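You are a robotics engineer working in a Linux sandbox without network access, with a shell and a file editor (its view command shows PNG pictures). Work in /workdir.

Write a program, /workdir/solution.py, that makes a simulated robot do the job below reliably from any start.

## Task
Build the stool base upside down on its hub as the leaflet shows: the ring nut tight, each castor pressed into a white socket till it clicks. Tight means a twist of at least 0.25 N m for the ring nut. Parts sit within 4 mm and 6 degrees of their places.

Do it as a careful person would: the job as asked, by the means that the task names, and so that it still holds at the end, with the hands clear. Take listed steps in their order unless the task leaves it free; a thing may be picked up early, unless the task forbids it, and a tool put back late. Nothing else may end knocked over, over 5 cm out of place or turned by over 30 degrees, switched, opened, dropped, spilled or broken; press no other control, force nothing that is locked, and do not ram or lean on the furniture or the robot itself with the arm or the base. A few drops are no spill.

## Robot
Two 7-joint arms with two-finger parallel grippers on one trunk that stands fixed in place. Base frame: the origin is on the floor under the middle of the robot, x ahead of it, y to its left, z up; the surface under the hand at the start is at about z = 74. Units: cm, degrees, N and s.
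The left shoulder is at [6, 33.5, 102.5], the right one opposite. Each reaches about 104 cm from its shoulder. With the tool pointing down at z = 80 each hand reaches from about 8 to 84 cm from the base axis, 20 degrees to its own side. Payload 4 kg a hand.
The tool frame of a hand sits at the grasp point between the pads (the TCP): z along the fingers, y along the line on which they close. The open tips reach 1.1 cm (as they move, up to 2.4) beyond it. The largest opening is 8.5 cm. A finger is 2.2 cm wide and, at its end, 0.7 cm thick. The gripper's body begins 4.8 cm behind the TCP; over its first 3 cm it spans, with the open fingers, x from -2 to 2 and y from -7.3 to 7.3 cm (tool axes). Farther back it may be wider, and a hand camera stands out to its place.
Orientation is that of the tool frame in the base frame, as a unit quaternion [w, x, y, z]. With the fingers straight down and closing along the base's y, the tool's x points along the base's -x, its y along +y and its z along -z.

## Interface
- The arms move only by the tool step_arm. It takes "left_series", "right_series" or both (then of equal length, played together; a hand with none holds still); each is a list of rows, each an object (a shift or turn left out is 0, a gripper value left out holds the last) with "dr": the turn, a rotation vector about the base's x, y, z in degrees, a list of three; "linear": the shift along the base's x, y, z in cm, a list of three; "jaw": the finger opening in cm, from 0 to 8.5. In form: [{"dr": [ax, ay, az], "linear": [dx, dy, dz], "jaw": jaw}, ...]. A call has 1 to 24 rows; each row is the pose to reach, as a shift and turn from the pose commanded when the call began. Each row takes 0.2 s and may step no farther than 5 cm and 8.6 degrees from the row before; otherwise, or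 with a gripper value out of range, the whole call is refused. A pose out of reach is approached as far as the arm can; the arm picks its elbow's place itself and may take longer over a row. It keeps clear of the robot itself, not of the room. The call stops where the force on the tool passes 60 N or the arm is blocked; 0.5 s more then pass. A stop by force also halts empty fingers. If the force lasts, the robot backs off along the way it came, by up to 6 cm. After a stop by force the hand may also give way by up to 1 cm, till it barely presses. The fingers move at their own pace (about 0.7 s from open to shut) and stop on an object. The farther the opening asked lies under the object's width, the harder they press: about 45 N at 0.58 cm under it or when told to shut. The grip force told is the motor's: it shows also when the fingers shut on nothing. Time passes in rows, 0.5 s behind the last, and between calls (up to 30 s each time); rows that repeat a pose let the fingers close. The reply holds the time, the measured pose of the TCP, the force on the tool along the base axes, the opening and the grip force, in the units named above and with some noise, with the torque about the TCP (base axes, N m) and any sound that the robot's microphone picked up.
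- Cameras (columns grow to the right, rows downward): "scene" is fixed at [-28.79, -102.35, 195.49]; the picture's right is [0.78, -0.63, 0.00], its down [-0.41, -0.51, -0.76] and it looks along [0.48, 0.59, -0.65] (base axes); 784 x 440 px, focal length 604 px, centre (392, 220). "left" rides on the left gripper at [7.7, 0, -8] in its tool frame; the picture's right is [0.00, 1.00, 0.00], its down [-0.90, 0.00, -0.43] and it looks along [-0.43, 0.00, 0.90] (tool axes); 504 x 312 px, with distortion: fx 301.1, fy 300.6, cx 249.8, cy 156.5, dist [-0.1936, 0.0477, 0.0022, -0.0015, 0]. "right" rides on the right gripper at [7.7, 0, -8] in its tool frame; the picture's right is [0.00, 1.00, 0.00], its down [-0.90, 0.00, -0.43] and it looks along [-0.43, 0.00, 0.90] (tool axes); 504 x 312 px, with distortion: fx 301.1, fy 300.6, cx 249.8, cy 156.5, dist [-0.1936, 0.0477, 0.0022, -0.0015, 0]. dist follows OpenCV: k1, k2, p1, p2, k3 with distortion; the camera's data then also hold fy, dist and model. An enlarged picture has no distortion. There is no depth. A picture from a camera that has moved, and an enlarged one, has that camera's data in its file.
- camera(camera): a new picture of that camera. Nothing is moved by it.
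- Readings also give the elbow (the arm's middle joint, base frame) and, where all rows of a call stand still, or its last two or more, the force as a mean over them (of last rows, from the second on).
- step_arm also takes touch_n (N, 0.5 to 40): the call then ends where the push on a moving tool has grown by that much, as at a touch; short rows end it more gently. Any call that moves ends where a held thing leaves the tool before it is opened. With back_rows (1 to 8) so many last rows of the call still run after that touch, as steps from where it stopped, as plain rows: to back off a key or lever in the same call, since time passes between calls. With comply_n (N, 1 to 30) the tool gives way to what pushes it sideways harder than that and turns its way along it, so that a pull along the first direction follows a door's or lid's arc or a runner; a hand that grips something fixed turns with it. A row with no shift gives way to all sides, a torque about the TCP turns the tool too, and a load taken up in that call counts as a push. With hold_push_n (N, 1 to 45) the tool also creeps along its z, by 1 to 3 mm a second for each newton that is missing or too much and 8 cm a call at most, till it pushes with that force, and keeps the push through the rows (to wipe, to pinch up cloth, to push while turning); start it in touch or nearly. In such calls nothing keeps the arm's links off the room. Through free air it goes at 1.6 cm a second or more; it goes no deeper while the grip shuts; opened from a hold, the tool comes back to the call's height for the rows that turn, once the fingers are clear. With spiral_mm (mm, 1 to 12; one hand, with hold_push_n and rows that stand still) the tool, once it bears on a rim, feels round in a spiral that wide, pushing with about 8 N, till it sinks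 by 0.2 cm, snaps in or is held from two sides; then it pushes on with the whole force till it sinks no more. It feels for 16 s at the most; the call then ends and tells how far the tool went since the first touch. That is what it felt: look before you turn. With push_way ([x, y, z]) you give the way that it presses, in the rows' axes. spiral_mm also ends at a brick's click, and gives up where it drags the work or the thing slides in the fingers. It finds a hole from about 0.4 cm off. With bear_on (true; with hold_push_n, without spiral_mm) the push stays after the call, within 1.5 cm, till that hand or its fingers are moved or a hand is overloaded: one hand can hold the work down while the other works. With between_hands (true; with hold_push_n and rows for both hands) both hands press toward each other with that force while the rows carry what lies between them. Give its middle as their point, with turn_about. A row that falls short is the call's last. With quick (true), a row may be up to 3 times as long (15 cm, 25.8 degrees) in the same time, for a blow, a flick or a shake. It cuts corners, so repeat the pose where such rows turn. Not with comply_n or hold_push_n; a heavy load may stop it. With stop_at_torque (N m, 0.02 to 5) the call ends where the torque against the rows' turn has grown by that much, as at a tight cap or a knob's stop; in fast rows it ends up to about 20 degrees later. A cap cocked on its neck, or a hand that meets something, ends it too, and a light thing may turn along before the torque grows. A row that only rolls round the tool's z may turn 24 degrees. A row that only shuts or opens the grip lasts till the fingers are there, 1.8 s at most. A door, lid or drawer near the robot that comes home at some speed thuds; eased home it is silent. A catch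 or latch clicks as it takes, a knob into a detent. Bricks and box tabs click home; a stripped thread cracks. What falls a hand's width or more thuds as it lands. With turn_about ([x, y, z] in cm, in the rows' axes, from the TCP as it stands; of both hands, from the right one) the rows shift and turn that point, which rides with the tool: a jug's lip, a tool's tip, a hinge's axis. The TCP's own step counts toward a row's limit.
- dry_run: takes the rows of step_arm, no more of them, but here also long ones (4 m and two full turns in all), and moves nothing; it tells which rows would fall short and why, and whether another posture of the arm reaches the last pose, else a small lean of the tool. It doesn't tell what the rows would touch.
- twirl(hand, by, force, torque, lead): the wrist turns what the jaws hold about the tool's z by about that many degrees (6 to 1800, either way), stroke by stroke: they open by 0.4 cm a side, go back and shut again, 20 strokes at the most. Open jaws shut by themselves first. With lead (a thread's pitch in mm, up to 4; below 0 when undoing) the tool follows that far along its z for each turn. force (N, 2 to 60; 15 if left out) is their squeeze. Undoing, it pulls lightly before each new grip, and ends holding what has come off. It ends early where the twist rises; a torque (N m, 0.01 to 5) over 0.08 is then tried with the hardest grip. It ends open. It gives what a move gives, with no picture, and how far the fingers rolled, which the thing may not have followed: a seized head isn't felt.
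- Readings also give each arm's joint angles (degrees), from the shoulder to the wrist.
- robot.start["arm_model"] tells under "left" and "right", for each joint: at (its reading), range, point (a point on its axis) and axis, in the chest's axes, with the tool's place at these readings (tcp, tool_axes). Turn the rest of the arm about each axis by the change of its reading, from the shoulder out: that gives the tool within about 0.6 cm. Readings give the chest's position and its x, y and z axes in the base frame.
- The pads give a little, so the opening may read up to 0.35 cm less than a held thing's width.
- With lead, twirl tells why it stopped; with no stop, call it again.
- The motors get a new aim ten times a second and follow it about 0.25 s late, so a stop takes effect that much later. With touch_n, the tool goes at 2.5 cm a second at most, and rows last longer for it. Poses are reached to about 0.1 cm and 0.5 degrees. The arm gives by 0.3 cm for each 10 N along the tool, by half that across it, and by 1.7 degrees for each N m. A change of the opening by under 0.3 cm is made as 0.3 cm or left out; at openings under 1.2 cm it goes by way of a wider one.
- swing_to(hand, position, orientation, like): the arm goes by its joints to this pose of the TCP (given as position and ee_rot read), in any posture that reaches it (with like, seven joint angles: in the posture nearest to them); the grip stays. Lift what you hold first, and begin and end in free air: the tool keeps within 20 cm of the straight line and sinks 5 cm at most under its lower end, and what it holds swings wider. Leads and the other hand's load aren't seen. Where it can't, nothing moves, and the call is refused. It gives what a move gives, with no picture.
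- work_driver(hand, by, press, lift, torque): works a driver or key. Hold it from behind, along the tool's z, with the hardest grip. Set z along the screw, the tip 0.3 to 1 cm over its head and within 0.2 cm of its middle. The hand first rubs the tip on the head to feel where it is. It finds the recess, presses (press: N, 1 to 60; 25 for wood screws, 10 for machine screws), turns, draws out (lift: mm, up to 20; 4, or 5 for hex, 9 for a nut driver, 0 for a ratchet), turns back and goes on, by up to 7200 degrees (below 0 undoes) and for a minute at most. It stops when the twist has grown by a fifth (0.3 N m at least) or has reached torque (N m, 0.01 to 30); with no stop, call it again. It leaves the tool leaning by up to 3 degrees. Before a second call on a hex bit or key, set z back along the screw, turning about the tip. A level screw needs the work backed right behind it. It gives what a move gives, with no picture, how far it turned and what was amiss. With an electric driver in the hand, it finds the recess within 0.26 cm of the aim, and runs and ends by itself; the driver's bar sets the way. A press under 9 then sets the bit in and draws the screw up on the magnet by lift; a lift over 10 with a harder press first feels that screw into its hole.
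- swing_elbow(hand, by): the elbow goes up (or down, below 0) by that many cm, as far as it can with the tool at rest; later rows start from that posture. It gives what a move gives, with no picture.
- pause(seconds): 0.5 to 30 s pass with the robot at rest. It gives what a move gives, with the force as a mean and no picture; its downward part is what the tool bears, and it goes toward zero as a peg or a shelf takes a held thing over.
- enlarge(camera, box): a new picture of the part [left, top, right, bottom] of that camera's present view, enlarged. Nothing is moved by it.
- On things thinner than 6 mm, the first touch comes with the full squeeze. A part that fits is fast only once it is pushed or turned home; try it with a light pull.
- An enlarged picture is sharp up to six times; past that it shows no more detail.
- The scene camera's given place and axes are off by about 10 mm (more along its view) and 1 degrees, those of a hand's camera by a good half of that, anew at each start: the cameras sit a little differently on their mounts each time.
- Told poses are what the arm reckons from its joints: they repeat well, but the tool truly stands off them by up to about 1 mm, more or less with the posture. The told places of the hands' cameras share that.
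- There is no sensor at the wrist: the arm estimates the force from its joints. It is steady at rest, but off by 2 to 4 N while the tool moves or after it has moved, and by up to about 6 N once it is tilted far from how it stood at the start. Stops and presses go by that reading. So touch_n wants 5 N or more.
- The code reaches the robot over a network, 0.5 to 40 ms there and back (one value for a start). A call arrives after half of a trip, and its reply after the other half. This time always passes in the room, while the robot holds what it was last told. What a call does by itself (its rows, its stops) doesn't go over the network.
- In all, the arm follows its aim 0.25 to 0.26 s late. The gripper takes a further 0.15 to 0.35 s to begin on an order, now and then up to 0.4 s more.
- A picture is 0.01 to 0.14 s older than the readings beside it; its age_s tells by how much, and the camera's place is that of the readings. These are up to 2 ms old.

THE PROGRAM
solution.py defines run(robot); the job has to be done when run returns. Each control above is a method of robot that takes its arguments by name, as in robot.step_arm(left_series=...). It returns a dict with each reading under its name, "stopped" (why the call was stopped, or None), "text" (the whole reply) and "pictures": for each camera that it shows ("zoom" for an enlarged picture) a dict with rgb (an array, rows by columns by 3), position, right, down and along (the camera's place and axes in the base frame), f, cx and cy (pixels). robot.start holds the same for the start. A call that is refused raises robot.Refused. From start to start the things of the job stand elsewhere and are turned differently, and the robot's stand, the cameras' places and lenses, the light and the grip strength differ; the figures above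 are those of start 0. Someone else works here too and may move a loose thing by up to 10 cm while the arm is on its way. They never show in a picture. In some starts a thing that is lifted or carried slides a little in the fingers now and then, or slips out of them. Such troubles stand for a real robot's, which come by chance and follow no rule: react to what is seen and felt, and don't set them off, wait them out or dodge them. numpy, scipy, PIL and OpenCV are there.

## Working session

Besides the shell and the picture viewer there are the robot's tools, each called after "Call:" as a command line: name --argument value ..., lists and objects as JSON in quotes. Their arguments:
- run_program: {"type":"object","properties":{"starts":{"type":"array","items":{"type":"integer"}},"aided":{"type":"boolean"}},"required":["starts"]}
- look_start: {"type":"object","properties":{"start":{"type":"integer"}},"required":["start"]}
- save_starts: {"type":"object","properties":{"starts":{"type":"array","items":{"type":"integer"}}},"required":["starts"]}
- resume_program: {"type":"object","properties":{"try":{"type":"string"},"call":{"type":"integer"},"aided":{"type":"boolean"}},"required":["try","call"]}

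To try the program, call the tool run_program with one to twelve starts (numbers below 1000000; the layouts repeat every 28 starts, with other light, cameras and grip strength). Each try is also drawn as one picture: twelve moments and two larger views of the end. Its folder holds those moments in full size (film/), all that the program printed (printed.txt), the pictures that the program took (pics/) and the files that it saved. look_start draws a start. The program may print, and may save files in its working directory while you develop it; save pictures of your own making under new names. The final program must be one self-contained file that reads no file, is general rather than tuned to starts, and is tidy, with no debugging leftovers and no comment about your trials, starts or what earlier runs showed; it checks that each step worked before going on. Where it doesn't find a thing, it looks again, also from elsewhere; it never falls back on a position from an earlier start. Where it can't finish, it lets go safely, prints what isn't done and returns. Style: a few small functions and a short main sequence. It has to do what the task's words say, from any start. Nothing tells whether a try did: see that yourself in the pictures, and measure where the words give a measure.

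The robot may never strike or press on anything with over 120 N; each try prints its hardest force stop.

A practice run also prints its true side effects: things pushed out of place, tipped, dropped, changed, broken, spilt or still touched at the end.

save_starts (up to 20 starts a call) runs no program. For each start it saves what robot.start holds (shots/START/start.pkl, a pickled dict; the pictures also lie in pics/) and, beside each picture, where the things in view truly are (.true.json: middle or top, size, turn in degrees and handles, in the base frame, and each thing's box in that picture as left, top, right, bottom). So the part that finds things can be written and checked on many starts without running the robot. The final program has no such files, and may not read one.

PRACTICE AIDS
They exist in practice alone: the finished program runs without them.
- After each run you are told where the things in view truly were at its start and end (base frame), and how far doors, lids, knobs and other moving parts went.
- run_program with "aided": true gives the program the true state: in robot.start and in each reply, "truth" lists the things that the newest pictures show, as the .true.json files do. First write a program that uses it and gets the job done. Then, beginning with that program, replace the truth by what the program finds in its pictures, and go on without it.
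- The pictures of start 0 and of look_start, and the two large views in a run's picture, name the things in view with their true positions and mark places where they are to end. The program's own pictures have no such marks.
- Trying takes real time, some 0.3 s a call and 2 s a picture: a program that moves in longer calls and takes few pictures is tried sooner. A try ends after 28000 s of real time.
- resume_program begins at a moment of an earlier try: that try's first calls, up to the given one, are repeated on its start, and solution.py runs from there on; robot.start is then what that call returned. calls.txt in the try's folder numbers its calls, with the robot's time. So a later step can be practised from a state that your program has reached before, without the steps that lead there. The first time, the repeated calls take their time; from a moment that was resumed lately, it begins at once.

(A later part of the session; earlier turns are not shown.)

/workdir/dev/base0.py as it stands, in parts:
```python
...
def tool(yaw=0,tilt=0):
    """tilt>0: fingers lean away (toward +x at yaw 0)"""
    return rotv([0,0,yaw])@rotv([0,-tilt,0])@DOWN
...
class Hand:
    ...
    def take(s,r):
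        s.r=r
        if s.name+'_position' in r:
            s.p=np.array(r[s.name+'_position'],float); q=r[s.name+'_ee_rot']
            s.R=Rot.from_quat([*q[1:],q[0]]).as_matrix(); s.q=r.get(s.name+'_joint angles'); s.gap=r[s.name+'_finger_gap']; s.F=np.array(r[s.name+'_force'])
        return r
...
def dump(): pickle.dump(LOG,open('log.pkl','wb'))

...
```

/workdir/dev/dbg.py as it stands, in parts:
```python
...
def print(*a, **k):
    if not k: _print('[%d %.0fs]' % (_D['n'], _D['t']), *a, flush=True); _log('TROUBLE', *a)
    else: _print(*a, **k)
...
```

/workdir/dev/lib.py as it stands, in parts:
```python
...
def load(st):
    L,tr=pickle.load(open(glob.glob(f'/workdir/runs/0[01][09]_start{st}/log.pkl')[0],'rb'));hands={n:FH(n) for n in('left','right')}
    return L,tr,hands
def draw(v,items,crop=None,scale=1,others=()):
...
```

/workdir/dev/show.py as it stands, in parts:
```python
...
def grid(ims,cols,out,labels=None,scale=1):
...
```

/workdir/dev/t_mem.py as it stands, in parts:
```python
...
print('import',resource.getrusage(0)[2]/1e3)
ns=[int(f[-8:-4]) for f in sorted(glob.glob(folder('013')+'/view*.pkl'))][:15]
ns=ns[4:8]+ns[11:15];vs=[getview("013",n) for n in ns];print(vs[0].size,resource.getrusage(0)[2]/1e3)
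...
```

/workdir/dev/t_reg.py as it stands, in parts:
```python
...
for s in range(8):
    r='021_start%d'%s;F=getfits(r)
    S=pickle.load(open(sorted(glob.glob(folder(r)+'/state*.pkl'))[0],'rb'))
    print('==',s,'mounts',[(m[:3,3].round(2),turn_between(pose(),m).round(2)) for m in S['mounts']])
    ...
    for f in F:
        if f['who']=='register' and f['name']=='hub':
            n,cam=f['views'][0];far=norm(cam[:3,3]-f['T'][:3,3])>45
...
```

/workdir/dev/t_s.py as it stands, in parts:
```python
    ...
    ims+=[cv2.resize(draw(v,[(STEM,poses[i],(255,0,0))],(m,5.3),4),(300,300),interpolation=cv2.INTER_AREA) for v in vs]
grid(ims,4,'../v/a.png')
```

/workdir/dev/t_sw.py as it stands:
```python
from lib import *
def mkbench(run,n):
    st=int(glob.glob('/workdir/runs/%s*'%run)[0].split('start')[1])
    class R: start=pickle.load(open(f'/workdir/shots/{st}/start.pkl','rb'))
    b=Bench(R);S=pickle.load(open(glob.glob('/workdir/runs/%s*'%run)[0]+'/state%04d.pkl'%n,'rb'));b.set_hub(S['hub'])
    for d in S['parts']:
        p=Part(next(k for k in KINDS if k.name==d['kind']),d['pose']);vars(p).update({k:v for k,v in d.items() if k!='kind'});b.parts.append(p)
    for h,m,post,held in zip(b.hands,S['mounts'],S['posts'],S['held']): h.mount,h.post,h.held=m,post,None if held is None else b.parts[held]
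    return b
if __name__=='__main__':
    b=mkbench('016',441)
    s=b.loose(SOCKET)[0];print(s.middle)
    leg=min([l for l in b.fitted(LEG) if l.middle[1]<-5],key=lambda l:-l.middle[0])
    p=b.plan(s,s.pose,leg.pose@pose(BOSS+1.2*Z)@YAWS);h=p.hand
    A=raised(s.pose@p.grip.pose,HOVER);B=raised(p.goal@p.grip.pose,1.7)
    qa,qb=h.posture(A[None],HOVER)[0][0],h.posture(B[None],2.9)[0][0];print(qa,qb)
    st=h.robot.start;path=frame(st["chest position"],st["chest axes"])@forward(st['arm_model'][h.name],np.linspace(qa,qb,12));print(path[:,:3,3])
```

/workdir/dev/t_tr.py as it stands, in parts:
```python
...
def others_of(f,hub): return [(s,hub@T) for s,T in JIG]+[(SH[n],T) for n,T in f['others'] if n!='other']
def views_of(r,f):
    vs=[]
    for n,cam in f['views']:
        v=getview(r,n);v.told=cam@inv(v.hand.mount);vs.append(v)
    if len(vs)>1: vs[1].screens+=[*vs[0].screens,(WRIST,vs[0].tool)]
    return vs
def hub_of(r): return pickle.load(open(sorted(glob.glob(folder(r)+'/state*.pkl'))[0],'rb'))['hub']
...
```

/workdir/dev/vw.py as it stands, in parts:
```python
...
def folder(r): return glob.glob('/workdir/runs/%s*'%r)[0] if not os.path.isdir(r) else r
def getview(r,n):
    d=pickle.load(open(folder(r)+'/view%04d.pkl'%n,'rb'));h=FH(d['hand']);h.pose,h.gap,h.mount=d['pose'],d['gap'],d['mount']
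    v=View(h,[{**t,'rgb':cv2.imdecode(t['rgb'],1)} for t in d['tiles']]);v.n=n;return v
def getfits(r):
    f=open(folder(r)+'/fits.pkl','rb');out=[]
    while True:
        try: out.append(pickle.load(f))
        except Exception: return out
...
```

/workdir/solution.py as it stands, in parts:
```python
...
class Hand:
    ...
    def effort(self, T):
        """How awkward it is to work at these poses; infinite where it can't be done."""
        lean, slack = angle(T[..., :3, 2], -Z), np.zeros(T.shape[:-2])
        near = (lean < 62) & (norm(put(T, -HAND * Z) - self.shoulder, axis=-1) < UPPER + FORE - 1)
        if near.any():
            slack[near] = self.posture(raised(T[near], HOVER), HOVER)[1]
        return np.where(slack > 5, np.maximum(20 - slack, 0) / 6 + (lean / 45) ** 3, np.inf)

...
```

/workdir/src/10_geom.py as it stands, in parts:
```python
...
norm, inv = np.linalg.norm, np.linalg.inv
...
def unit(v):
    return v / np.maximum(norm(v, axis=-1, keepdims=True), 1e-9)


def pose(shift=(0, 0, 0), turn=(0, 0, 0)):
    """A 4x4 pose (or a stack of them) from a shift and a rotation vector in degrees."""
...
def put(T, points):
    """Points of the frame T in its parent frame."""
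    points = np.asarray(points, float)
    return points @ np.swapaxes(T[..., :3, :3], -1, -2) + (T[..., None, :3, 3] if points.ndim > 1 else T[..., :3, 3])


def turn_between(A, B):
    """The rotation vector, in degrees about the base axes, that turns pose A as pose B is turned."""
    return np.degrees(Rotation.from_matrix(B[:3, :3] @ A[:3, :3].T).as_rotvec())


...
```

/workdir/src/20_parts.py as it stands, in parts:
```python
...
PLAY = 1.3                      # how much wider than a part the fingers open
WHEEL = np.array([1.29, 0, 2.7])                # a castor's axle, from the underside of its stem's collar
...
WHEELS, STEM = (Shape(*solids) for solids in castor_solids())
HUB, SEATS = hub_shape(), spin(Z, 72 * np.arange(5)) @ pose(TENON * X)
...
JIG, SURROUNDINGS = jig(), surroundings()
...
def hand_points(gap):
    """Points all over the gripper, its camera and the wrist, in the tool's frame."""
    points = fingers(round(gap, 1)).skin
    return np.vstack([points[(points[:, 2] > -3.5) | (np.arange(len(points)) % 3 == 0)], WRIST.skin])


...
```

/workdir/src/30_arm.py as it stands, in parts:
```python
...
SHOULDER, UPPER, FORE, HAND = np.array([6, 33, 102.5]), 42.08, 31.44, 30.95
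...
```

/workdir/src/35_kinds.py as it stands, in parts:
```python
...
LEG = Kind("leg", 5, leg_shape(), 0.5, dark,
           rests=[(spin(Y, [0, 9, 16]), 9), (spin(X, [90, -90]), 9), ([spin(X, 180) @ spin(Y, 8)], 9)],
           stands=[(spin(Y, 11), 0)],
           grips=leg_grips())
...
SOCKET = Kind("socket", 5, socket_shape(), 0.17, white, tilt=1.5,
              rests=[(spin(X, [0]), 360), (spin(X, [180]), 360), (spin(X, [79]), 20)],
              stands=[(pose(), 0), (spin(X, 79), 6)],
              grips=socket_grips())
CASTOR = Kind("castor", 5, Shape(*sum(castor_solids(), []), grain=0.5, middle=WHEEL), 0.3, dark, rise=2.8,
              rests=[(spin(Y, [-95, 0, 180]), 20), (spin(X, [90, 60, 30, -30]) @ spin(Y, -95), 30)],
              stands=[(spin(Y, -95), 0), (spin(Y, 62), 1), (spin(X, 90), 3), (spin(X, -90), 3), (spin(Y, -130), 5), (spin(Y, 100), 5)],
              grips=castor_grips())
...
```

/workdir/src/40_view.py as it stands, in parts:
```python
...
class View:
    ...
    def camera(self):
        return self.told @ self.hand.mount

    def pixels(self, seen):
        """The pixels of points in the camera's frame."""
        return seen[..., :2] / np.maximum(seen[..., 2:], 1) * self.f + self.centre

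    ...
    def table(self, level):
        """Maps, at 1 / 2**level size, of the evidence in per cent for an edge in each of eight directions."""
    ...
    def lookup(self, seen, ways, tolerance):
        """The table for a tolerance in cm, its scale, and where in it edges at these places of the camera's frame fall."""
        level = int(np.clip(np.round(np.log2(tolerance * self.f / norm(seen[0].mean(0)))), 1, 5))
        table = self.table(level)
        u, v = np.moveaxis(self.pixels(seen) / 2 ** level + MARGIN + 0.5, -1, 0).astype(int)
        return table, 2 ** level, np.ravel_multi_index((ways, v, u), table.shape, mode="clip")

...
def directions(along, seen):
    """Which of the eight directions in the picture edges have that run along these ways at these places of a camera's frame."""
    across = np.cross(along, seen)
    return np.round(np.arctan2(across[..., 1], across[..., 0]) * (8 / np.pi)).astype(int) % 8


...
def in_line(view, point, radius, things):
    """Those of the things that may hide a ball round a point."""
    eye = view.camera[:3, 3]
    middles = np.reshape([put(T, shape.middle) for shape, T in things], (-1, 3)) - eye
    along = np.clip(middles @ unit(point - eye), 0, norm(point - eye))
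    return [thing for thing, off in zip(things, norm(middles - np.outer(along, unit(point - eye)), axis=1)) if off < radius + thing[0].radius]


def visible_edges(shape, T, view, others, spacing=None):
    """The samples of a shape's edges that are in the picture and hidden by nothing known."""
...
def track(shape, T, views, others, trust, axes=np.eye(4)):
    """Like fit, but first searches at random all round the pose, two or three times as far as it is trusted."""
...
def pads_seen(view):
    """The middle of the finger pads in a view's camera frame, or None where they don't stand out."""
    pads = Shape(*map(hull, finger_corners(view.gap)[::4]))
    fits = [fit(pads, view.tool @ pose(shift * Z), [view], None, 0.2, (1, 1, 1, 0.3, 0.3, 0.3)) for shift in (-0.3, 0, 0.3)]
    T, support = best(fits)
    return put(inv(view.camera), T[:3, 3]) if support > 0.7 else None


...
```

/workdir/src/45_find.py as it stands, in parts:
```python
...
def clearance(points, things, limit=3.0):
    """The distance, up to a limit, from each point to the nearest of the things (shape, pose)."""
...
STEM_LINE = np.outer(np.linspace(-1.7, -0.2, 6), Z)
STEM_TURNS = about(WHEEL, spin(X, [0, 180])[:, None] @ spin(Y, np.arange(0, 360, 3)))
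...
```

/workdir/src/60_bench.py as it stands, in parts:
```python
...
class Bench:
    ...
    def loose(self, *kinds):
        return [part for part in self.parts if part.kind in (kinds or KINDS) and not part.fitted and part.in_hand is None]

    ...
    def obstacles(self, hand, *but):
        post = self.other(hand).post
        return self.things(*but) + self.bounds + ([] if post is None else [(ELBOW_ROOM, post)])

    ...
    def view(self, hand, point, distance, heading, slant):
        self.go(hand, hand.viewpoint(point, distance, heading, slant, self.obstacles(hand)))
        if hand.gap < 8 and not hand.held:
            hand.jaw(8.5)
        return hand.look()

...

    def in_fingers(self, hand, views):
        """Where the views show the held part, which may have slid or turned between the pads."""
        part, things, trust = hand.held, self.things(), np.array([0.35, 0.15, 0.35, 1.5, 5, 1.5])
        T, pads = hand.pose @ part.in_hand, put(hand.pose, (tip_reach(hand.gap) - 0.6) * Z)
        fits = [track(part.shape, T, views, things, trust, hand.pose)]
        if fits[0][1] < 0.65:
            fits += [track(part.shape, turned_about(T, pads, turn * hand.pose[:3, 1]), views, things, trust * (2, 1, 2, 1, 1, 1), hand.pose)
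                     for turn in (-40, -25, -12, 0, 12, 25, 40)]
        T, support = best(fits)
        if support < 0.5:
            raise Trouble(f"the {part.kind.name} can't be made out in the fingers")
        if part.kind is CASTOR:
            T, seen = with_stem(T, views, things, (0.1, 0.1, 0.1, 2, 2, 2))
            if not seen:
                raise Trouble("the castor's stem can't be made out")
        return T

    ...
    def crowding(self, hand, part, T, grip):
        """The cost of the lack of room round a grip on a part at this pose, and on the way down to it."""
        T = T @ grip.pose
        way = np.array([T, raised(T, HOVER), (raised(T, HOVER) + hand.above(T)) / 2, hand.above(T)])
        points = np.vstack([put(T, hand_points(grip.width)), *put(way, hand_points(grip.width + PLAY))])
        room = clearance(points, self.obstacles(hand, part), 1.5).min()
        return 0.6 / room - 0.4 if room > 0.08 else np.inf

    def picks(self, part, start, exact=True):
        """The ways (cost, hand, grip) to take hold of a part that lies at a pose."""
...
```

```bash
cd /workdir/dev; cat > t_cal.py <<'E'
from vw import *
for s in range(8):
    r='021_start%d'%s;F=getfits(r)
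    S=pickle.load(open(sorted(glob.glob(folder(r)+'/state*.pkl'))[0],'rb'));hub=S['hub']
    ns=sorted(int(f[-8:-4]) for f in glob.glob(folder(r)+'/view*.pkl'))
    M=dict(zip(('left','right'),S['mounts']))
    post={}
    for f in F:
        if f['who']=='register' and f['name']=='hub':
            n,cam=f['views'][0]
            if norm(cam[:3,3]-hub[:3,3])>45: post.setdefault(cam[1,3]>hub[1,3],n)
    print('==',s)
    for n in ns[1:7]+list(post.values()):
        v=getview(r,n);v.hand.mount=M[v.hand.name]
        T,sup=track(HUB,hub,[v],[(sh,hub@P) for sh,P in JIG],(.4,.4,.4,1,1,1))
        p=pads_seen(v) if n<60 else None
        print('  ',n,v.hand.name[0],'%.2f'%sup,put(inv(v.camera),T[:3,3])-put(inv(v.camera),hub[:3,3]),turn_between(hub,T).round(1),None if p is None else put(v.camera,p)-v.tool[:3,3])
E
python3 t_cal.py 2>&1 | sed 's/array//g'
```

```text
== 0
   14 l 0.93 [-0.07  0.05 -0.06] [ 0.1  0.1 -0. ] [-0.   -0.01  0.  ]
   22 l 0.88 [ 0.01 -0.03 -0.03] [-0.  0.  0.] [-0.01 -0.02 -0.03]
   30 l 0.80 [ 0.04 -0.02  0.02] [ 0.1 -0.   0. ] [-0.   -0.   -0.01]
   39 r 0.93 [0.11 0.05 0.05] [0.  0.  0.1] None
   47 r 0.86 [ 0.01 -0.02 -0.01] [ 0. -0. -0.] [-0.02 -0.06 -0.02]
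   55 r 0.81 [-0.06  0.    0.  ] [-0.1  0.  -0.1] [ 0.06 -0.01 -0.04]
   132 r 0.87 [-0.06  0.   -0.06] [ 0.1 -0.2 -0. ] None
   546 l 0.64 [-0.02 -0.09 -0.11] [0.  0.1 0. ] None
== 1
   14 l 0.93 [ 0.07  0.02 -0.07] [-0.1  0.  -0. ] [-0.   -0.   -0.01]
   22 l 0.89 [-0.04  0.06 -0.02] [-0. -0.  0.] [ 0.    0.02 -0.01]
   30 l 0.80 [-0.05 -0.04 -0.02] [0.1 0.1 0.1] [ 0.01  0.01 -0.01]
   39 r 0.94 [ 0.01 -0.1  -0.  ] [0.1 0.3 0. ] None
   47 r 0.83 [-0.04  0.01  0.03] [-0.   0.1 -0. ] [ 0.04 -0.03 -0.06]
   55 r 0.81 [0.11 0.03 0.09] [0.  0.1 0. ] [ 0.02  0.05 -0.02]
   131 r 0.85 [-0.01  0.04  0.03] [ 0.2 -0.   0.1] None
   398 l 0.65 [-0.03  0.03 -0.07] [-0.   0.1 -0.1] None
== 2
   14 l 0.86 [-0.07  0.02 -0.01] [ 0.1  0.  -0. ] [0.01 0.04 0.02]
   22 l 0.87 [0.01 0.02 0.01] [0.  0.1 0. ] [-0.   -0.02  0.02]
   30 l 0.83 [ 0.07 -0.02  0.04] [0.2 0.2 0. ] [-0.03  0.05  0.04]
   39 r 0.87 [-0.    0.04 -0.01] [-0.1 -0.  -0. ] None
   47 r 0.87 [-0.01 -0.03 -0.02] [0.1 0.  0. ] [ 0.    0.05 -0.01]
   55 r 0.85 [-0.02 -0.02 -0.02] [-0.1 -0.  -0. ] [-0.03  0.01 -0.01]
   131 r 0.86 [ 0.13 -0.03 -0.04] [ 0.1 -0.3 -0. ] None
   450 l 0.65 [ 0.02  0.01 -0.1 ] [-0.2  0.3 -0.3] None
== 3
   14 l 0.93 [-0.04 -0.01 -0.03] [-0.   0.1  0. ] [-0.04  0.03  0.05]
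   22 l 0.88 [0.02 0.02 0.02] [-0.1  0.  -0. ] [-0.    0.01 -0.02]
   30 l 0.83 [ 0.02 -0.01 -0.01] [0.  0.2 0.1] [-0.01  0.02  0.01]
   39 r 0.93 [-0.02  0.05 -0.01] [-0.1 -0.2 -0. ] None
   47 r 0.89 [-0.01 -0.03  0.01] [-0.1 -0.1 -0.1] [-0.03  0.04 -0.03]
   55 r 0.80 [-0.01 -0.02 -0.  ] [ 0.1 -0.1  0.1] [-0.02 -0.   -0.03]
   131 r 0.85 [ 0.1  -0.22 -0.08] [-0.1 -0.   0. ] None
   510 l 0.79 [ 0.13  0.02 -0.11] [-0.1 -0.  -0.2] None
== 4
   14 l 0.93 [-0.02  0.06  0.  ] [ 0.   0.2 -0. ] [-0.   -0.03  0.01]
   22 l 0.86 [ 0.01 -0.03  0.02] [-0.3 -0.   0. ] [-0.01 -0.   -0.  ]
   30 l 0.80 [ 0.04 -0.02  0.04] [-0.  -0.1  0. ] [ 0.01 -0.04 -0.02]
   39 r 0.92 [0.09 0.05 0.02] [-0.  0. -0.] None
   47 r 0.91 [-0.01 -0.02  0.  ] [-0.1  0.  -0. ] [-0.01 -0.04  0.02]
   55 r 0.81 [-0.08  0.03  0.02] [-0.1  0.2 -0. ] None
   131 r 0.88 [-0.11 -0.21 -0.05] [-0.1 -0.  -0.1] None
   234 l 0.78 [-0.07 -0.02 -0.02] [-0.2 -0.1  0.1] None
== 5
   14 l 0.91 [-0.03 -0.05 -0.1 ] [-0.1 -0.1  0.1] [0.02 0.03 0.02]
   21 l 0.89 [0.05 0.02 0.  ] [-0.1 -0.1  0. ] [-0.   -0.01  0.  ]
   29 l 0.84 [-0.    0.03  0.03] [ 0.  -0.   0.1] [ 0.01 -0.03  0.01]
   38 r 0.92 [-0.07  0.08  0.  ] [-0.1  0.1 -0. ] [-0.01  0.11  0.04]
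   45 r 0.86 [0.01 0.01 0.01] [-0.  0. -0.] [0.02 0.09 0.04]
   53 r 0.84 [ 0.06 -0.12 -0.07] [-0.1  0.2 -0. ] [-0.07  0.08  0.03]
   129 r 0.87 [ 0.04 -0.11 -0.12] [0.1 0.1 0. ] None
   410 l 0.74 [ 0.06 -0.12 -0.03] [-0.1 -0.   0. ] None
== 6
   14 l 0.92 [-0.05  0.05  0.  ] [ 0.1  0.2 -0. ] [-0.01  0.01 -0.02]
   22 l 0.87 [-0.01 -0.03 -0.  ] [-0.  -0.1  0. ] [0.02 0.01 0.01]
   30 l 0.81 [ 0.04 -0.03  0.  ] [-0.  -0.   0.1] [-0.    0.01  0.03]
   39 r 0.91 [0.06 0.03 0.  ] [-0.1 -0.1  0. ] [-0.02 -0.08 -0.05]
   47 r 0.86 [-0.01 -0.05 -0.05] [-0.  -0.1  0. ] [ 0.04 -0.1  -0.01]
   55 r 0.81 [-0.03  0.03  0.  ] [-0.  -0.1 -0. ] None
   131 r 0.86 [ 0.05 -0.06 -0.13] [ 0.1 -0.2  0.1] None
   400 l 0.62 [ 0.09 -0.04 -0.16] [ 0.  -0.1  0. ] None
== 7
   14 l 0.93 [-0.03 -0.06 -0.04] [ 0. -0. -0.] [ 0.    0.03 -0.01]
   22 l 0.91 [ 0.06  0.   -0.  ] [-0.   0.1  0. ] [-0.01 -0.    0.  ]
   30 l 0.79 [-0.    0.02  0.06] [-0.1 -0.1  0.1] [-0.    0.03  0.01]
   39 r 0.92 [-0.06  0.09  0.03] [-0.1  0.1  0. ] None
   47 r 0.84 [0.04 0.01 0.04] [ 0.1  0.  -0. ] [-0.04  0.06 -0.04]
   55 r 0.82 [ 0.01 -0.05 -0.03] [-0.   0.1 -0. ] [-0.05 -0.   -0.04]
   131 r 0.88 [ 0.09  0.03 -0.01] [ 0.2 -0.   0. ] None
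   502 l 0.65 [ 0.02 -0.06 -0.14] [ 0.1  0.  -0.1] None
```

```bash
cd /workdir/dev; ls ../runs/021_start4/state* | xargs -n1 basename | head -20 | tr '\n' ' '; cat > t_a.py <<'E'
from t_sw import *
b=mkbench('021_start4',353)
p=b.loose(LEG)[0];print(p.pose[:3,3],turn_between(pose(),p.pose))
gr=LEG.grips;P=p.pose@np.array([g.pose for g in gr])
for h in b.hands[:1]:
    e=h.effort(P)
    for g,T,c in zip(gr,P,e):
        far=norm(put(T,-HAND*Z)-h.shoulder)
        if far<76: print(put(inv(p.pose),T[:3,3]),g.exact,T[:3,2],'far %.1f'%far,'eff %.1f'%c,'tilt %.2f'%T[2,1], 'crowd %.1f'%b.crowding(h,p,p.pose,g) if c<np.inf else '')
print(len(b.picks(p,p.pose,False)))
E
python3 t_a.py; cat t_plan.py
```

```text
state0106.pkl state0140.pkl state0142.pkl state0154.pkl state0190.pkl state0192.pkl state0207.pkl state0242.pkl state0244.pkl state0256.pkl state0291.pkl state0293.pkl state0305.pkl state0339.pkl state0341.pkl state0353.pkl state0374.pkl state0395.pkl state0415.pkl state0435.pkl [81.99 12.95 79.  ] [ 0.32 15.04 71.55]
[4.01 0.45 0.23] False [ 0.11 -0.41 -0.91] far 73.5 eff inf tilt -0.23 
[3.59 0.45 0.23] False [ 0.21 -0.08 -0.97] far 71.7 eff inf tilt -0.23 
[3.28 0.42 0.14] False [ 0.27  0.17 -0.95] far 71.8 eff inf tilt 0.23 
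[3.59 0.45 0.23] False [ 0.21 -0.08 -0.97] far 71.7 eff inf tilt 0.23 
[4.01 0.45 0.23] False [ 0.11 -0.41 -0.91] far 73.5 eff inf tilt 0.23 
[6.52 0.46 0.63] False [ 0.11 -0.41 -0.91] far 74.2 eff inf tilt -0.23 
[6.08 0.46 0.63] False [ 0.21 -0.08 -0.97] far 72.1 eff inf tilt -0.23 
[5.77 0.42 0.54] False [ 0.27  0.17 -0.95] far 71.9 eff inf tilt 0.23 
[6.08 0.46 0.63] False [ 0.21 -0.08 -0.97] far 72.1 eff inf tilt 0.23 
[6.52 0.46 0.63] False [ 0.11 -0.41 -0.91] far 74.2 eff inf tilt 0.23 
[9.72 0.47 1.26] False [ 0.11 -0.41 -0.91] far 75.3 eff inf tilt -0.23 
[9.28 0.47 1.26] False [ 0.21 -0.08 -0.97] far 72.7 eff inf tilt -0.23 
[8.96 0.43 1.16] False [ 0.27  0.17 -0.95] far 72.1 eff inf tilt 0.23 
[9.28 0.47 1.26] False [ 0.21 -0.08 -0.97] far 72.7 eff inf tilt 0.23 
[9.72 0.47 1.26] False [ 0.11 -0.41 -0.91] far 75.3 eff inf tilt 0.23 
0
from lib import *
class R:
    Refused=KeyError
    start=pickle.load(open('/workdir/shots/0/start.pkl','rb'))
cal=pickle.load(open('cal.pkl','rb'))
K={'leg':LEG,'plate':PLATE,'nut':NUT,'castor':CASTOR,'socket':SOCKET}
def mk(st):
    b=Bench(R);b.set_hub(cal[st][0]);at=b.hub[:3,3]
    for h in b.hands: h.post=h.viewpoint(at+2*Z,57,-72*h.side,56,b.bounds)
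    b.parts=[Part(K[n],T) for n,T,s in pickle.load(open(f'/tmp/all{st}.pkl','rb'))[0]];return b
def d(p,part): return '-' if p is None else '%s%.1f(%.0f,%.0f)'%(p.hand.name[0],p.cost,angle((part.pose@p.grip.pose)[:3,2],-Z),angle((p.goal@p.grip.pose)[:3,2],-Z))
if __name__=='__main__':
  for st in map(int,sys.argv[1:]):
    b=mk(st);t=time.time();print(st,'posts',[h.post[:3,3] for h in b.hands],'block',[p.kind.name for p in b.in_the_way(put(b.hub@SEATS,LEG.shape.skin),2)])
    print(' leg',[' '.join(d(b.plan(p,s[None]),p) for s in b.hub@SEATS) for p in b.loose(LEG)],'%.0fs'%(time.time()-t));t=time.time()
    for p,s in zip(b.loose(LEG),b.hub@SEATS): p.pose=s;p.fitted=True
    yaws=spin(Z,np.arange(0,360,15))
    for k,z in((PLATE,0),(NUT,3.8)): print(' ',k.name,[d(b.plan(p,raised(b.hub,z)@yaws),p) for p in b.loose(k)],end='')
    print()
    for k,z in((SOCKET,1.),(CASTOR,.41)):
        print(' ',k.name,[' '.join(d(b.plan(p,s@pose(BOSS+z*Z)@yaws),p) for s in b.hub@SEATS) for p in b.loose(k)],'%.0fs'%(time.time()-t));t=time.time()
    p=b.loose(CASTOR)[0];f=b.free_places(p);print(len(f),f[0][0,:3,3],d(b.plan(p,f[0]),p),'%.0fs'%(time.time()-t))xargs: basename: terminated by signal 13
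```

```bash
cd /workdir/dev; ls ../runs/021_start5/state07* | tr '\n' ' ' | sed 's/[^ ]*state//g'; cat > t_a.py <<'E'
from t_sw import *
n=max(int(f[-8:-4]) for f in glob.glob('../runs/021_start5/state07[0-5]*'))
b=mkbench('021_start5',n)
p=b.loose(SOCKET)[0];print(p.pose[:3,3],p.pose[:3,2],[(q.kind.name,q.middle) for q in b.loose()])
gr=SOCKET.grips;P=p.pose@np.array([g.pose for g in gr])
for h in b.hands[1:]:
    e=h.effort(P)
    for g,T,c in zip(gr,P,e):
        far=norm(put(T,-HAND*Z)-h.shoulder)
        if T[2,2]<-.45 and abs(T[2,1])<.25:
            pts=np.vstack([put(T,hand_points(g.width)),put(T,hand_points(g.width+PLAY))]);cl=clearance(pts,b.obstacles(h,p),1.5)
            print(g.exact,T[:3,2],'far %.1f'%far,'eff %.1f'%c,'tilt %.2f'%T[2,1], 'room %.2f'%cl.min(),pts[cl.argmin()])
print(len(b.picks(p,p.pose,False)))
E
python3 t_a.py
```

```text
0706.pkl 0737.pkl 0739.pkl 0748.pkl 0766.pkl 0787.pkl [ 75.49 -51.22  75.24] [-0.01 -0.98  0.21] [('castor', array([ 63.94, -14.92,  77.03])), ('castor', array([ 54.47, -52.09,  76.1 ])), ('castor', array([ 61.91, -52.2 ,  76.11])), ('castor', array([ 69.91, -42.37,  76.98])), ('castor', array([ 61.21, -36.43,  76.96])), ('socket', array([ 75.49, -50.45,  75.08]))]
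True [ 0.04  0.54 -0.84] far 77.3 eff inf tilt -0.04 room 0.05 [ 73.56 -66.47  80.33]
True [ 0.03  0.74 -0.67] far 81.0 eff inf tilt -0.04 room -2.46 [ 70.6  -70.2   81.54]
True [ 0.02  0.89 -0.46] far 84.6 eff inf tilt -0.04 room -4.28 [ 79.3  -70.55  78.38]
True [ 0.02  0.89 -0.46] far 84.6 eff inf tilt 0.04 room -3.04 [ 75.6  -73.01  81.06]
True [ 0.03  0.74 -0.67] far 81.0 eff inf tilt 0.04 room 0.10 [ 73.72 -51.7   74.2 ]
True [ 0.04  0.54 -0.84] far 77.3 eff inf tilt 0.04 room 0.21 [ 73.71 -51.95  74.31]
True [ 0.04  0.47 -0.88] far 76.2 eff inf tilt -0.04 room 0.48 [ 73.78 -52.21  74.58]
True [ 0.03  0.68 -0.73] far 79.8 eff inf tilt -0.04 room -1.98 [ 73.67 -67.3   77.82]
True [ 0.03  0.68 -0.73] far 79.8 eff inf tilt 0.04 room 0.31 [ 73.71 -51.95  74.41]
True [ 0.04  0.47 -0.88] far 76.2 eff inf tilt 0.04 room 0.48 [ 73.7  -52.14  74.58]
False [ 0.02 -0.84 -0.54] far 70.2 eff 4.2 tilt -0.04 room -1.22 [ 69.89 -42.67  77.2 ]
False [ 0.04 -0.53 -0.85] far 68.3 eff 1.2 tilt -0.04 room 0.11 [ 74.07 -49.4   74.21]
False [ 0.04 -0.53 -0.85] far 68.3 eff 1.2 tilt 0.04 room 0.15 [ 74.73 -49.52  74.25]
False [ 0.02 -0.84 -0.54] far 70.2 eff 4.2 tilt 0.04 room -1.20 [ 69.9  -42.68  77.2 ]
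2
```

```bash
cd /workdir/dev; cat > t_b.py <<'E'
from vw import *
ims=[];labs=[]
for s,n in ((0,1365),(0,1616),(1,826),(1,864),(2,1187),(6,774)):
    r='021_start%d'%s;F=[f for f in getfits(r) if f['n']==n and f['who']=='in_fingers'];f=max(F,key=lambda f:f['sup'])
    for m,cam in f['views']:
        v=getview(r,m);v.told=cam@inv(v.hand.mount);im=draw(v,[(CASTOR.shape,f['T'])],crop=(put(f['T'],WHEEL/2),5.5));ims.append(cv2.resize(im,(330,330),interpolation=cv2.INTER_AREA));labs.append('%d %d %.2f'%(s,m,f['sup']))
grid(ims,4,'../v/a.png',labs,1)
E
python3 t_b.py
```

```text
(no output)
```

View /workdir/v/a.png

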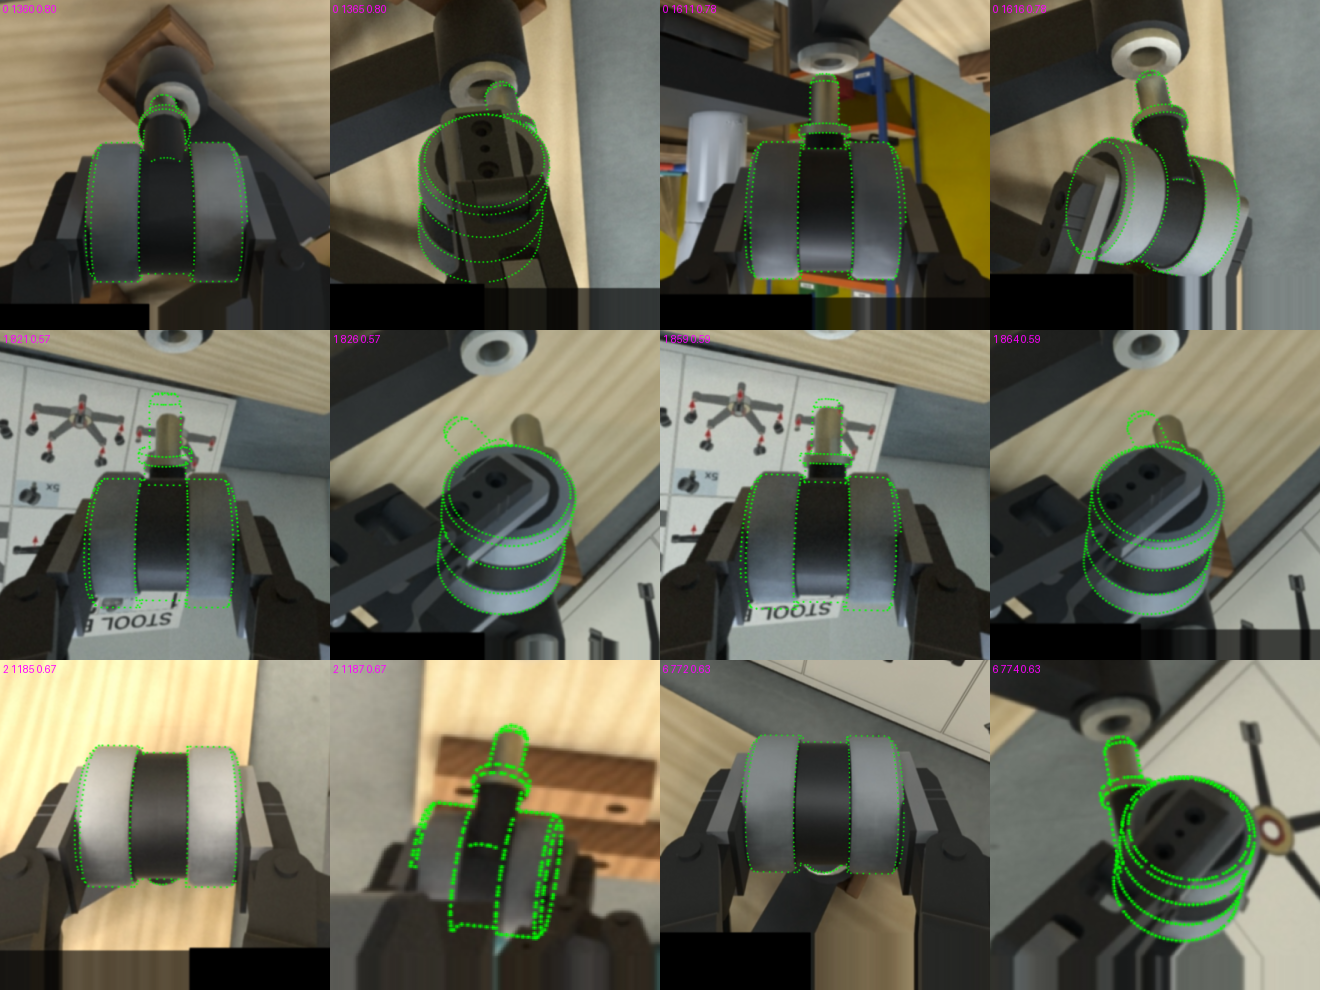

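```bash
cd /workdir; python3 - <<'E'
import json,glob,collections
seen={}
for f in sorted(glob.glob('shots/*/pics/*.true.json')):
    st=int(f.split('/')[1]);d=json.load(open(f))
    if not seen: print(str(d)[:600])
    for t in (d if isinstance(d,list) else d.get('things',d.get('truth',[]))):
        seen[(st%28,str(t.get('middle')))]=t
for name in ('castor','socket','leg','plate'):
    c=collections.Counter((next((int(round(v)) for k,v in t.items() if 'tilt' in k),None),round(t['middle'][2],1)) for t in seen.values() if name in str(t.get('name',t.get('what',''))))
    print(name,sorted(c.items(),key=lambda x:-x[1]))
E
cat dev/t_stem.py
```

```text
{'time_s': 0.0, 'things': [{'name': 'stool leg', 'centre': [50.0, 33.4, 76.8], 'size': [17.5, 3.0, 5.8], 'yaw': 82.0, 'tilt': 11, 'foot_top_z': [72.3, 81.4], 'box': [304, 124, 429, 161]}, {'name': 'white socket', 'centre': [69.7, -15.7, 76.1], 'size': [2.3, 2.2, 2.4], 'yaw': -155.0, 'tilt': 0, 'foot_top_z': [74.9, 77.3], 'box': [63, 233, 81, 251]}, {'name': 'stool leg', 'centre': [56.3, 39.8, 77.8], 'size': [17.5, 3.0, 5.8], 'yaw': 90.0, 'tilt': 0, 'foot_top_z': [74.9, 80.7], 'box': [343, 168, 464, 204]}, {'name': 'white socket', 'centre': [75.4, -22.8, 76.1], 'size': [2.3, 2.2, 2.4], 'yaw': 9
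from t_tr import *
r=sys.argv[1];F=getfits(r);hub=hub_of(r);ims=[];labs=[];seen=set()
for f in F:
    if f['name']=='castor' and f['n'] not in seen:
        seen.add(f['n']);vs=views_of(r,f);t=time.time();poses=(f['T']@STEM_TURNS).reshape(-1,4,4)
        e=stem_evidence(poses,vs,others_of(f,hub));i=e.argmax()
        far=norm(put(poses,-Z)-put(poses[i],-Z),axis=1)>1.2
        print(f['n'],f['who'],'now %.2f best %.2f at %d/%d; rival %.2f; other side %.2f'%(e[0],e[i],i//120,i%120*3,e[far].max(),e.reshape(2,-1)[1-i//120].max()),'%.1fs'%(time.time()-t))
        for v in vs:
            im=draw(v,[(STEM,poses[i])],(put(f['T'],WHEEL),5.5),others=[(WHEELS,f['T'])]);ims.append(cv2.resize(im,(300,300),interpolation=cv2.INTER_AREA));labs.append(f['n'])
grid(ims,5,'/workdir/v/a.png',labs)Traceback (most recent call last):
  File "<stdin>", line 9, in <module>
    self.update(iterable, **kwds)
    ~~~~~~~~~~~^^^^^^^^^^^^^^^^^^
    _count_elements(self, iterable)
    ~~~~~~~~~~~~~~~^^^^^^^^^^^^^^^^
  File "<stdin>", line 9, in <genexpr>
KeyError: 'middle'
```

```bash
cd /workdir; python3 - <<'E'
import json,glob,collections
seen={}
for f in sorted(glob.glob('shots/*/pics/*.true.json')):
    st=int(f.split('/')[1]);d=json.load(open(f))
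    for t in d['things']: seen[(st%28,str(t['centre']))]=t
for name in ('castor','socket','leg','plate'):
    c=collections.Counter((t['tilt'],t['centre'][2]) for t in seen.values() if name in t['name'])
    print(name,sorted(c.items(),key=lambda x:-x[1]))
print([(k[0],t['centre'],t['yaw']) for k,t in seen.items() if 'socket' in t['name'] and t['tilt']>10])
print([(k[0],t['centre'],t['yaw']) for k,t in seen.items() if 'leg' in t['name'] and t['centre'][0]>80])
E
```

```text
castor [((95, 76.9), 30), ((95, 76.0), 28), ((2, 78.4), 11), ((153, 77.2), 3), ((18, 77.8), 3), ((90, 76.1), 2), ((90, 77.0), 2), ((101, 76.1), 2), ((135, 77.9), 1), ((102, 77.0), 1), ((117, 76.5), 1), ((110, 76.3), 1), ((94, 76.0), 1), ((90, 76.6), 1), ((153, 77.1), 1), ((101, 77.0), 1), ((113, 76.4), 1), ((104, 76.2), 1), ((88, 76.1), 1), ((160, 77.3), 1), ((46, 76.9), 1), ((47, 76.9), 1), ((97, 76.4), 1), ((171, 77.2), 1), ((109, 77.2), 1), ((98, 76.1), 1), ((89, 76.1), 1), ((96, 76.0), 1), ((105, 78.2), 1)]
socket [((0, 76.1), 78), ((0, 75.2), 17), ((79, 74.9), 3), ((4, 76.1), 1), ((3, 76.1), 1)]
leg [((0, 77.8), 64), ((11, 76.8), 27), ((15, 76.6), 2), ((13, 76.6), 1), ((10, 76.3), 1), ((15, 76.5), 1), ((19, 76.5), 1), ((18, 76.6), 1), ((4, 77.4), 1), ((1, 77.9), 1), ((5, 77.3), 1)]
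plate [((0, 75.4), 20)]
[(14, [49.8, -45.6, 74.9], 98.0), (5, [75.6, -50.5, 74.9], 8.0), (7, [66.5, -42.2, 74.9], 110.0)]
[(0, [84.2, -9.0, 76.8], -50.0), (1, [84.5, 25.9, 76.8], -90.0), (11, [85.0, 28.8, 76.6], -25.0), (12, [82.2, 3.6, 76.8], -91.0), (13, [83.8, 37.0, 76.6], -2.0), (14, [83.8, 42.7, 76.8], 56.0), (15, [84.7, 14.2, 76.8], 58.0), (16, [81.8, 45.7, 77.8], 127.0), (17, [83.7, 27.0, 76.8], -99.0), (18, [81.4, 21.8, 76.8], -132.0), (19, [82.1, 35.9, 76.8], 118.0), (2, [83.0, 29.7, 76.8], 120.0), (3, [81.0, 14.3, 76.8], -135.0), (4, [84.7, 21.2, 76.8], 72.0), (5, [82.2, 6.7, 76.8], -47.0), (6, [81.1, 23.9, 76.8], -75.0), (7, [81.4, 35.4, 76.8], -106.0), (9, [81.9, 43.8, 77.3], 128.0)]
```

```bash
cd /workdir/dev; cat > t_st2.py <<'E'
from t_tr import *
cases=[]
for s in (0,1,2,5,6,7):
    r='021_start%d'%s;F=getfits(r);hub=hub_of(r);by={}
    for f in F:
        if f['name']=='castor' and f['who'] in('in_fingers','inspect') and f['sup']>.5 and len(f['views'])<3 and (f['n'] not in by or f['sup']>by[f['n']]['sup']): by[f['n']]=f
    last=None
    for n,f in by.items():
        if f['who']=='inspect' and (len(f['views'])==2 or s==5 and n>1000): continue
        if f['who']=='in_fingers' and last is not None and last['who']=='in_fingers' and n-last['n']<14: last=f;continue
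        last=f;vs=views_of(r,f);things=others_of(f,hub);poses=(f['T']@STEM_TURNS).reshape(-1,4,4);data=[]
        for v in vs:
            others=in_line(v,put(poses[0],WHEEL),5,things)+[(WHEELS,poses[0])]
            data.append([visible_edges(STEM,T,v,others,0.15) for T in poses])
        cases.append(dict(s=s,n=n,who=f['who'],f=f,edges=data,gap=clearance(put(poses,STEM_LINE),things,1).min(1)))
pickle.dump(cases,open('/tmp/stem.pkl','wb'));print(len(cases))
E
time python3 t_st2.py
```

```text
115
real	2m12.327s
user	1m56.556s
sys	0m1.354s
```

```bash
cd /workdir/dev; cat > t_st3.py <<'E'
from t_tr import *
C=pickle.load(open('/tmp/stem.pkl','rb'))
def crisp(view,T,edges,img,d,c):
    M=inv(view.camera)@T;seen=put(M,edges[:,:3]);px=view.pixels(seen)
    n=unit(np.cross(edges[:,3:6]@M[:3,:3].T,seen)[:,:2])*d*view.f/seen[:,2:];t=n[:,::-1]*(1,-1)
    P=px[:,None]+np.stack([n,-n,t,-t],1)
    I=cv2.remap(img,*np.float32(P).transpose(2,0,1),cv2.INTER_LINEAR,borderMode=cv2.BORDER_REPLICATE)
    g,a=norm(I[:,0]-I[:,1],axis=1),norm(I[:,2]-I[:,3],axis=1)
    return (g-a)/(g+a+c)
for c in C:
    r='021_start%d'%c['s'];vs=views_of(r,c['f']);poses=(c['f']['T']@STEM_TURNS).reshape(-1,4,4);c['E']={}
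    c['len']=sum(np.array([len(e) for e in E]) for E in c['edges'])*.15
    old=np.zeros(len(poses))
    for v,E in zip(vs,c['edges']):
        for i,(T,e) in enumerate(zip(poses,E)):
            if len(e):
                M=inv(v.camera)@T;seen=put(M,e[:,:3]);table,_,index=v.lookup(seen[None],directions(e[:,3:6]@M[:3,:3].T,seen),.12);old[i]+=.15*(table.take(index)/100).sum()
    c['E']['old']=old
    for d,k in((.06,4),(.06,10),(.1,6),(.1,15)):
        ev=np.zeros(len(poses))
        for v,E in zip(vs,c['edges']):
            img=cv2.GaussianBlur(v.image,(0,0),.4*d*v.f/norm(v.camera[:3,3]-poses[0,:3,3]))
            for i,(T,e) in enumerate(zip(poses,E)):
                if len(e): ev[i]+=.15*crisp(v,T,e,img,d,k).sum()
        c['E'][d,k]=ev
    c['tips']=put(poses,-Z);del c['edges']
pickle.dump(C,open('/tmp/stem2.pkl','wb'))
E
time python3 t_st3.py; cat > t_st4.py <<'E'
from t_tr import *
C=pickle.load(open('/tmp/stem2.pkl','rb'))
for key,biases in(('old',(.06,.12,.18)),((.06,4),(.2,.3,.4)),((.06,10),(.15,.25,.3)),((.1,6),(.2,.3,.4)),((.1,15),(.15,.25,.3))):
  for bias in biases:
    out={}
    for c in C:
        e=c['E'][key]-bias*c['len']-5*(c['gap']<.2);i=e.argmax();far=norm(c['tips']-c['tips'][i],axis=1)>.7
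        out.setdefault(c['who'],[]).append((e[i],e[i]-e[far].max(),norm(c['tips'][i]-c['tips'][0])<.4))
    print(key,bias,*['%s n%d same %d best %s margin %s'%(w[:4],len(o),sum(x[2] for x in o),np.percentile([x[0] for x in o],[10,25,50]).round(1),np.percentile([x[1] for x in o],[10,25,50]).round(1)) for w,o in out.items()])
E
python3 t_st4.py
```

```text
old 0.06 insp n76 same 40 best [0.2 0.5 0.7] margin [0.  0.1 0.3] in_f n39 same 33 best [1.1 1.5 2.9] margin [0.8 1.3 2.2]
old 0.12 insp n76 same 41 best [-0.3 -0.2  0.1] margin [0.1 0.2 0.5] in_f n39 same 34 best [0.2 1.  1.7] margin [0.7 1.1 2. ]
old 0.18 insp n76 same 43 best [-0.9 -0.6 -0.4] margin [0.1 0.2 0.6] in_f n39 same 33 best [-0.2  0.4  0.7] margin [0.5 1.  1.5]
(0.06, 4) 0.2 insp n76 same 37 best [0.1 0.6 1.2] margin [0.1 0.2 0.5] in_f n39 same 35 best [1.2 2.3 4.6] margin [1.4 2.1 4.2]
(0.06, 4) 0.3 insp n76 same 43 best [-0.8 -0.1  0.2] margin [0.1 0.3 0.8] in_f n39 same 34 best [0.2 1.5 2.6] margin [0.8 1.9 3.4]
(0.06, 4) 0.4 insp n76 same 44 best [-1.8 -1.  -0.5] margin [0.1 0.5 1.1] in_f n39 same 32 best [-0.6  0.3  0.8] margin [0.3 1.5 2.4]
(0.06, 10) 0.15 insp n76 same 36 best [0.3 0.7 1.3] margin [0.1 0.2 0.4] in_f n39 same 35 best [1.5 2.4 4.8] margin [1.1 2.1 4.3]
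(0.06, 10) 0.25 insp n76 same 45 best [-0.7 -0.1  0.3] margin [0.1 0.3 0.7] in_f n39 same 34 best [0.3 1.5 2.9] margin [0.8 2.  3.5]
(0.06, 10) 0.3 insp n76 same 45 best [-1.1 -0.5 -0. ] margin [0.1 0.4 0.9] in_f n39 same 33 best [-0.1  1.   1.9] margin [0.5 1.6 3. ]
(0.1, 6) 0.2 insp n76 same 31 best [0.3 0.7 1.2] margin [0.1 0.1 0.3] in_f n39 same 34 best [1.5 2.1 3.6] margin [1.  1.8 2.9]
(0.1, 6) 0.3 insp n76 same 37 best [-0.5 -0.   0.3] margin [0.  0.2 0.6] in_f n39 same 33 best [0.1 1.1 1.7] margin [0.9 1.4 2.4]
(0.1, 6) 0.4 insp n76 same 37 best [-1.6 -1.1 -0.6] margin [0.1 0.2 0.7] in_f n39 same 32 best [-0.9 -0.4  0.3] margin [0.3 0.7 1.6]
(0.1, 15) 0.15 insp n76 same 32 best [0.4 0.8 1.3] margin [0.1 0.1 0.3] in_f n39 same 34 best [1.7 2.3 4. ] margin [1.  1.7 2.9]
(0.1, 15) 0.25 insp n76 same 40 best [-0.4 -0.   0.2] margin [0.  0.2 0.5] in_f n39 same 34 best [0.3 1.3 1.9] margin [0.8 1.4 2.5]
(0.1, 15) 0.3 insp n76 same 40 best [-0.9 -0.5 -0. ] margin [0.  0.2 0.6] in_f n39 same 33 best [-0.2  0.6  1.1] margin [0.5 1.3 1.8]
real	1m49.520s
user	1m43.729s
sys	0m1.151s
```

```bash
cd /workdir/dev; cat > t_st5.py <<'E'
from t_tr import *
C=pickle.load(open('/tmp/stem2.pkl','rb'));ims=[];labs=[];who=sys.argv[1]
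for c in C:
    e=c['E'][.06,10]-.2*c['len']-5*(c['gap']<.2);i=e.argmax();far=norm(c['tips']-c['tips'][i],axis=1)>.7;m=e[i]-e[far].max();same=norm(c['tips'][i]-c['tips'][0])<.4
    if c['who'].startswith(who) and (not same or m<1.2 if who=='in_' else not same and e[i]-e[0]>.4):
        f=c['f'];poses=(f['T']@STEM_TURNS).reshape(-1,4,4)
        for v in views_of('021_start%d'%c['s'],f):
            im=draw(v,[(STEM,poses[0],(255,0,0)),(STEM,poses[i])],(put(f['T'],WHEEL),5.5),others=[(WHEELS,f['T'])]);ims.append(cv2.resize(im,(230,230),interpolation=cv2.INTER_AREA));labs.append('%d %d e%.1f n%.1f m%.1f'%(c['s'],c['n'],e[i],e[0],m))
grid(ims[:30],6,'/workdir/v/%s.png'%sys.argv[2],labs,1);print(len(ims))
E
python3 t_st5.py in_ a; python3 t_st5.py insp b
```

```text
12
33
```

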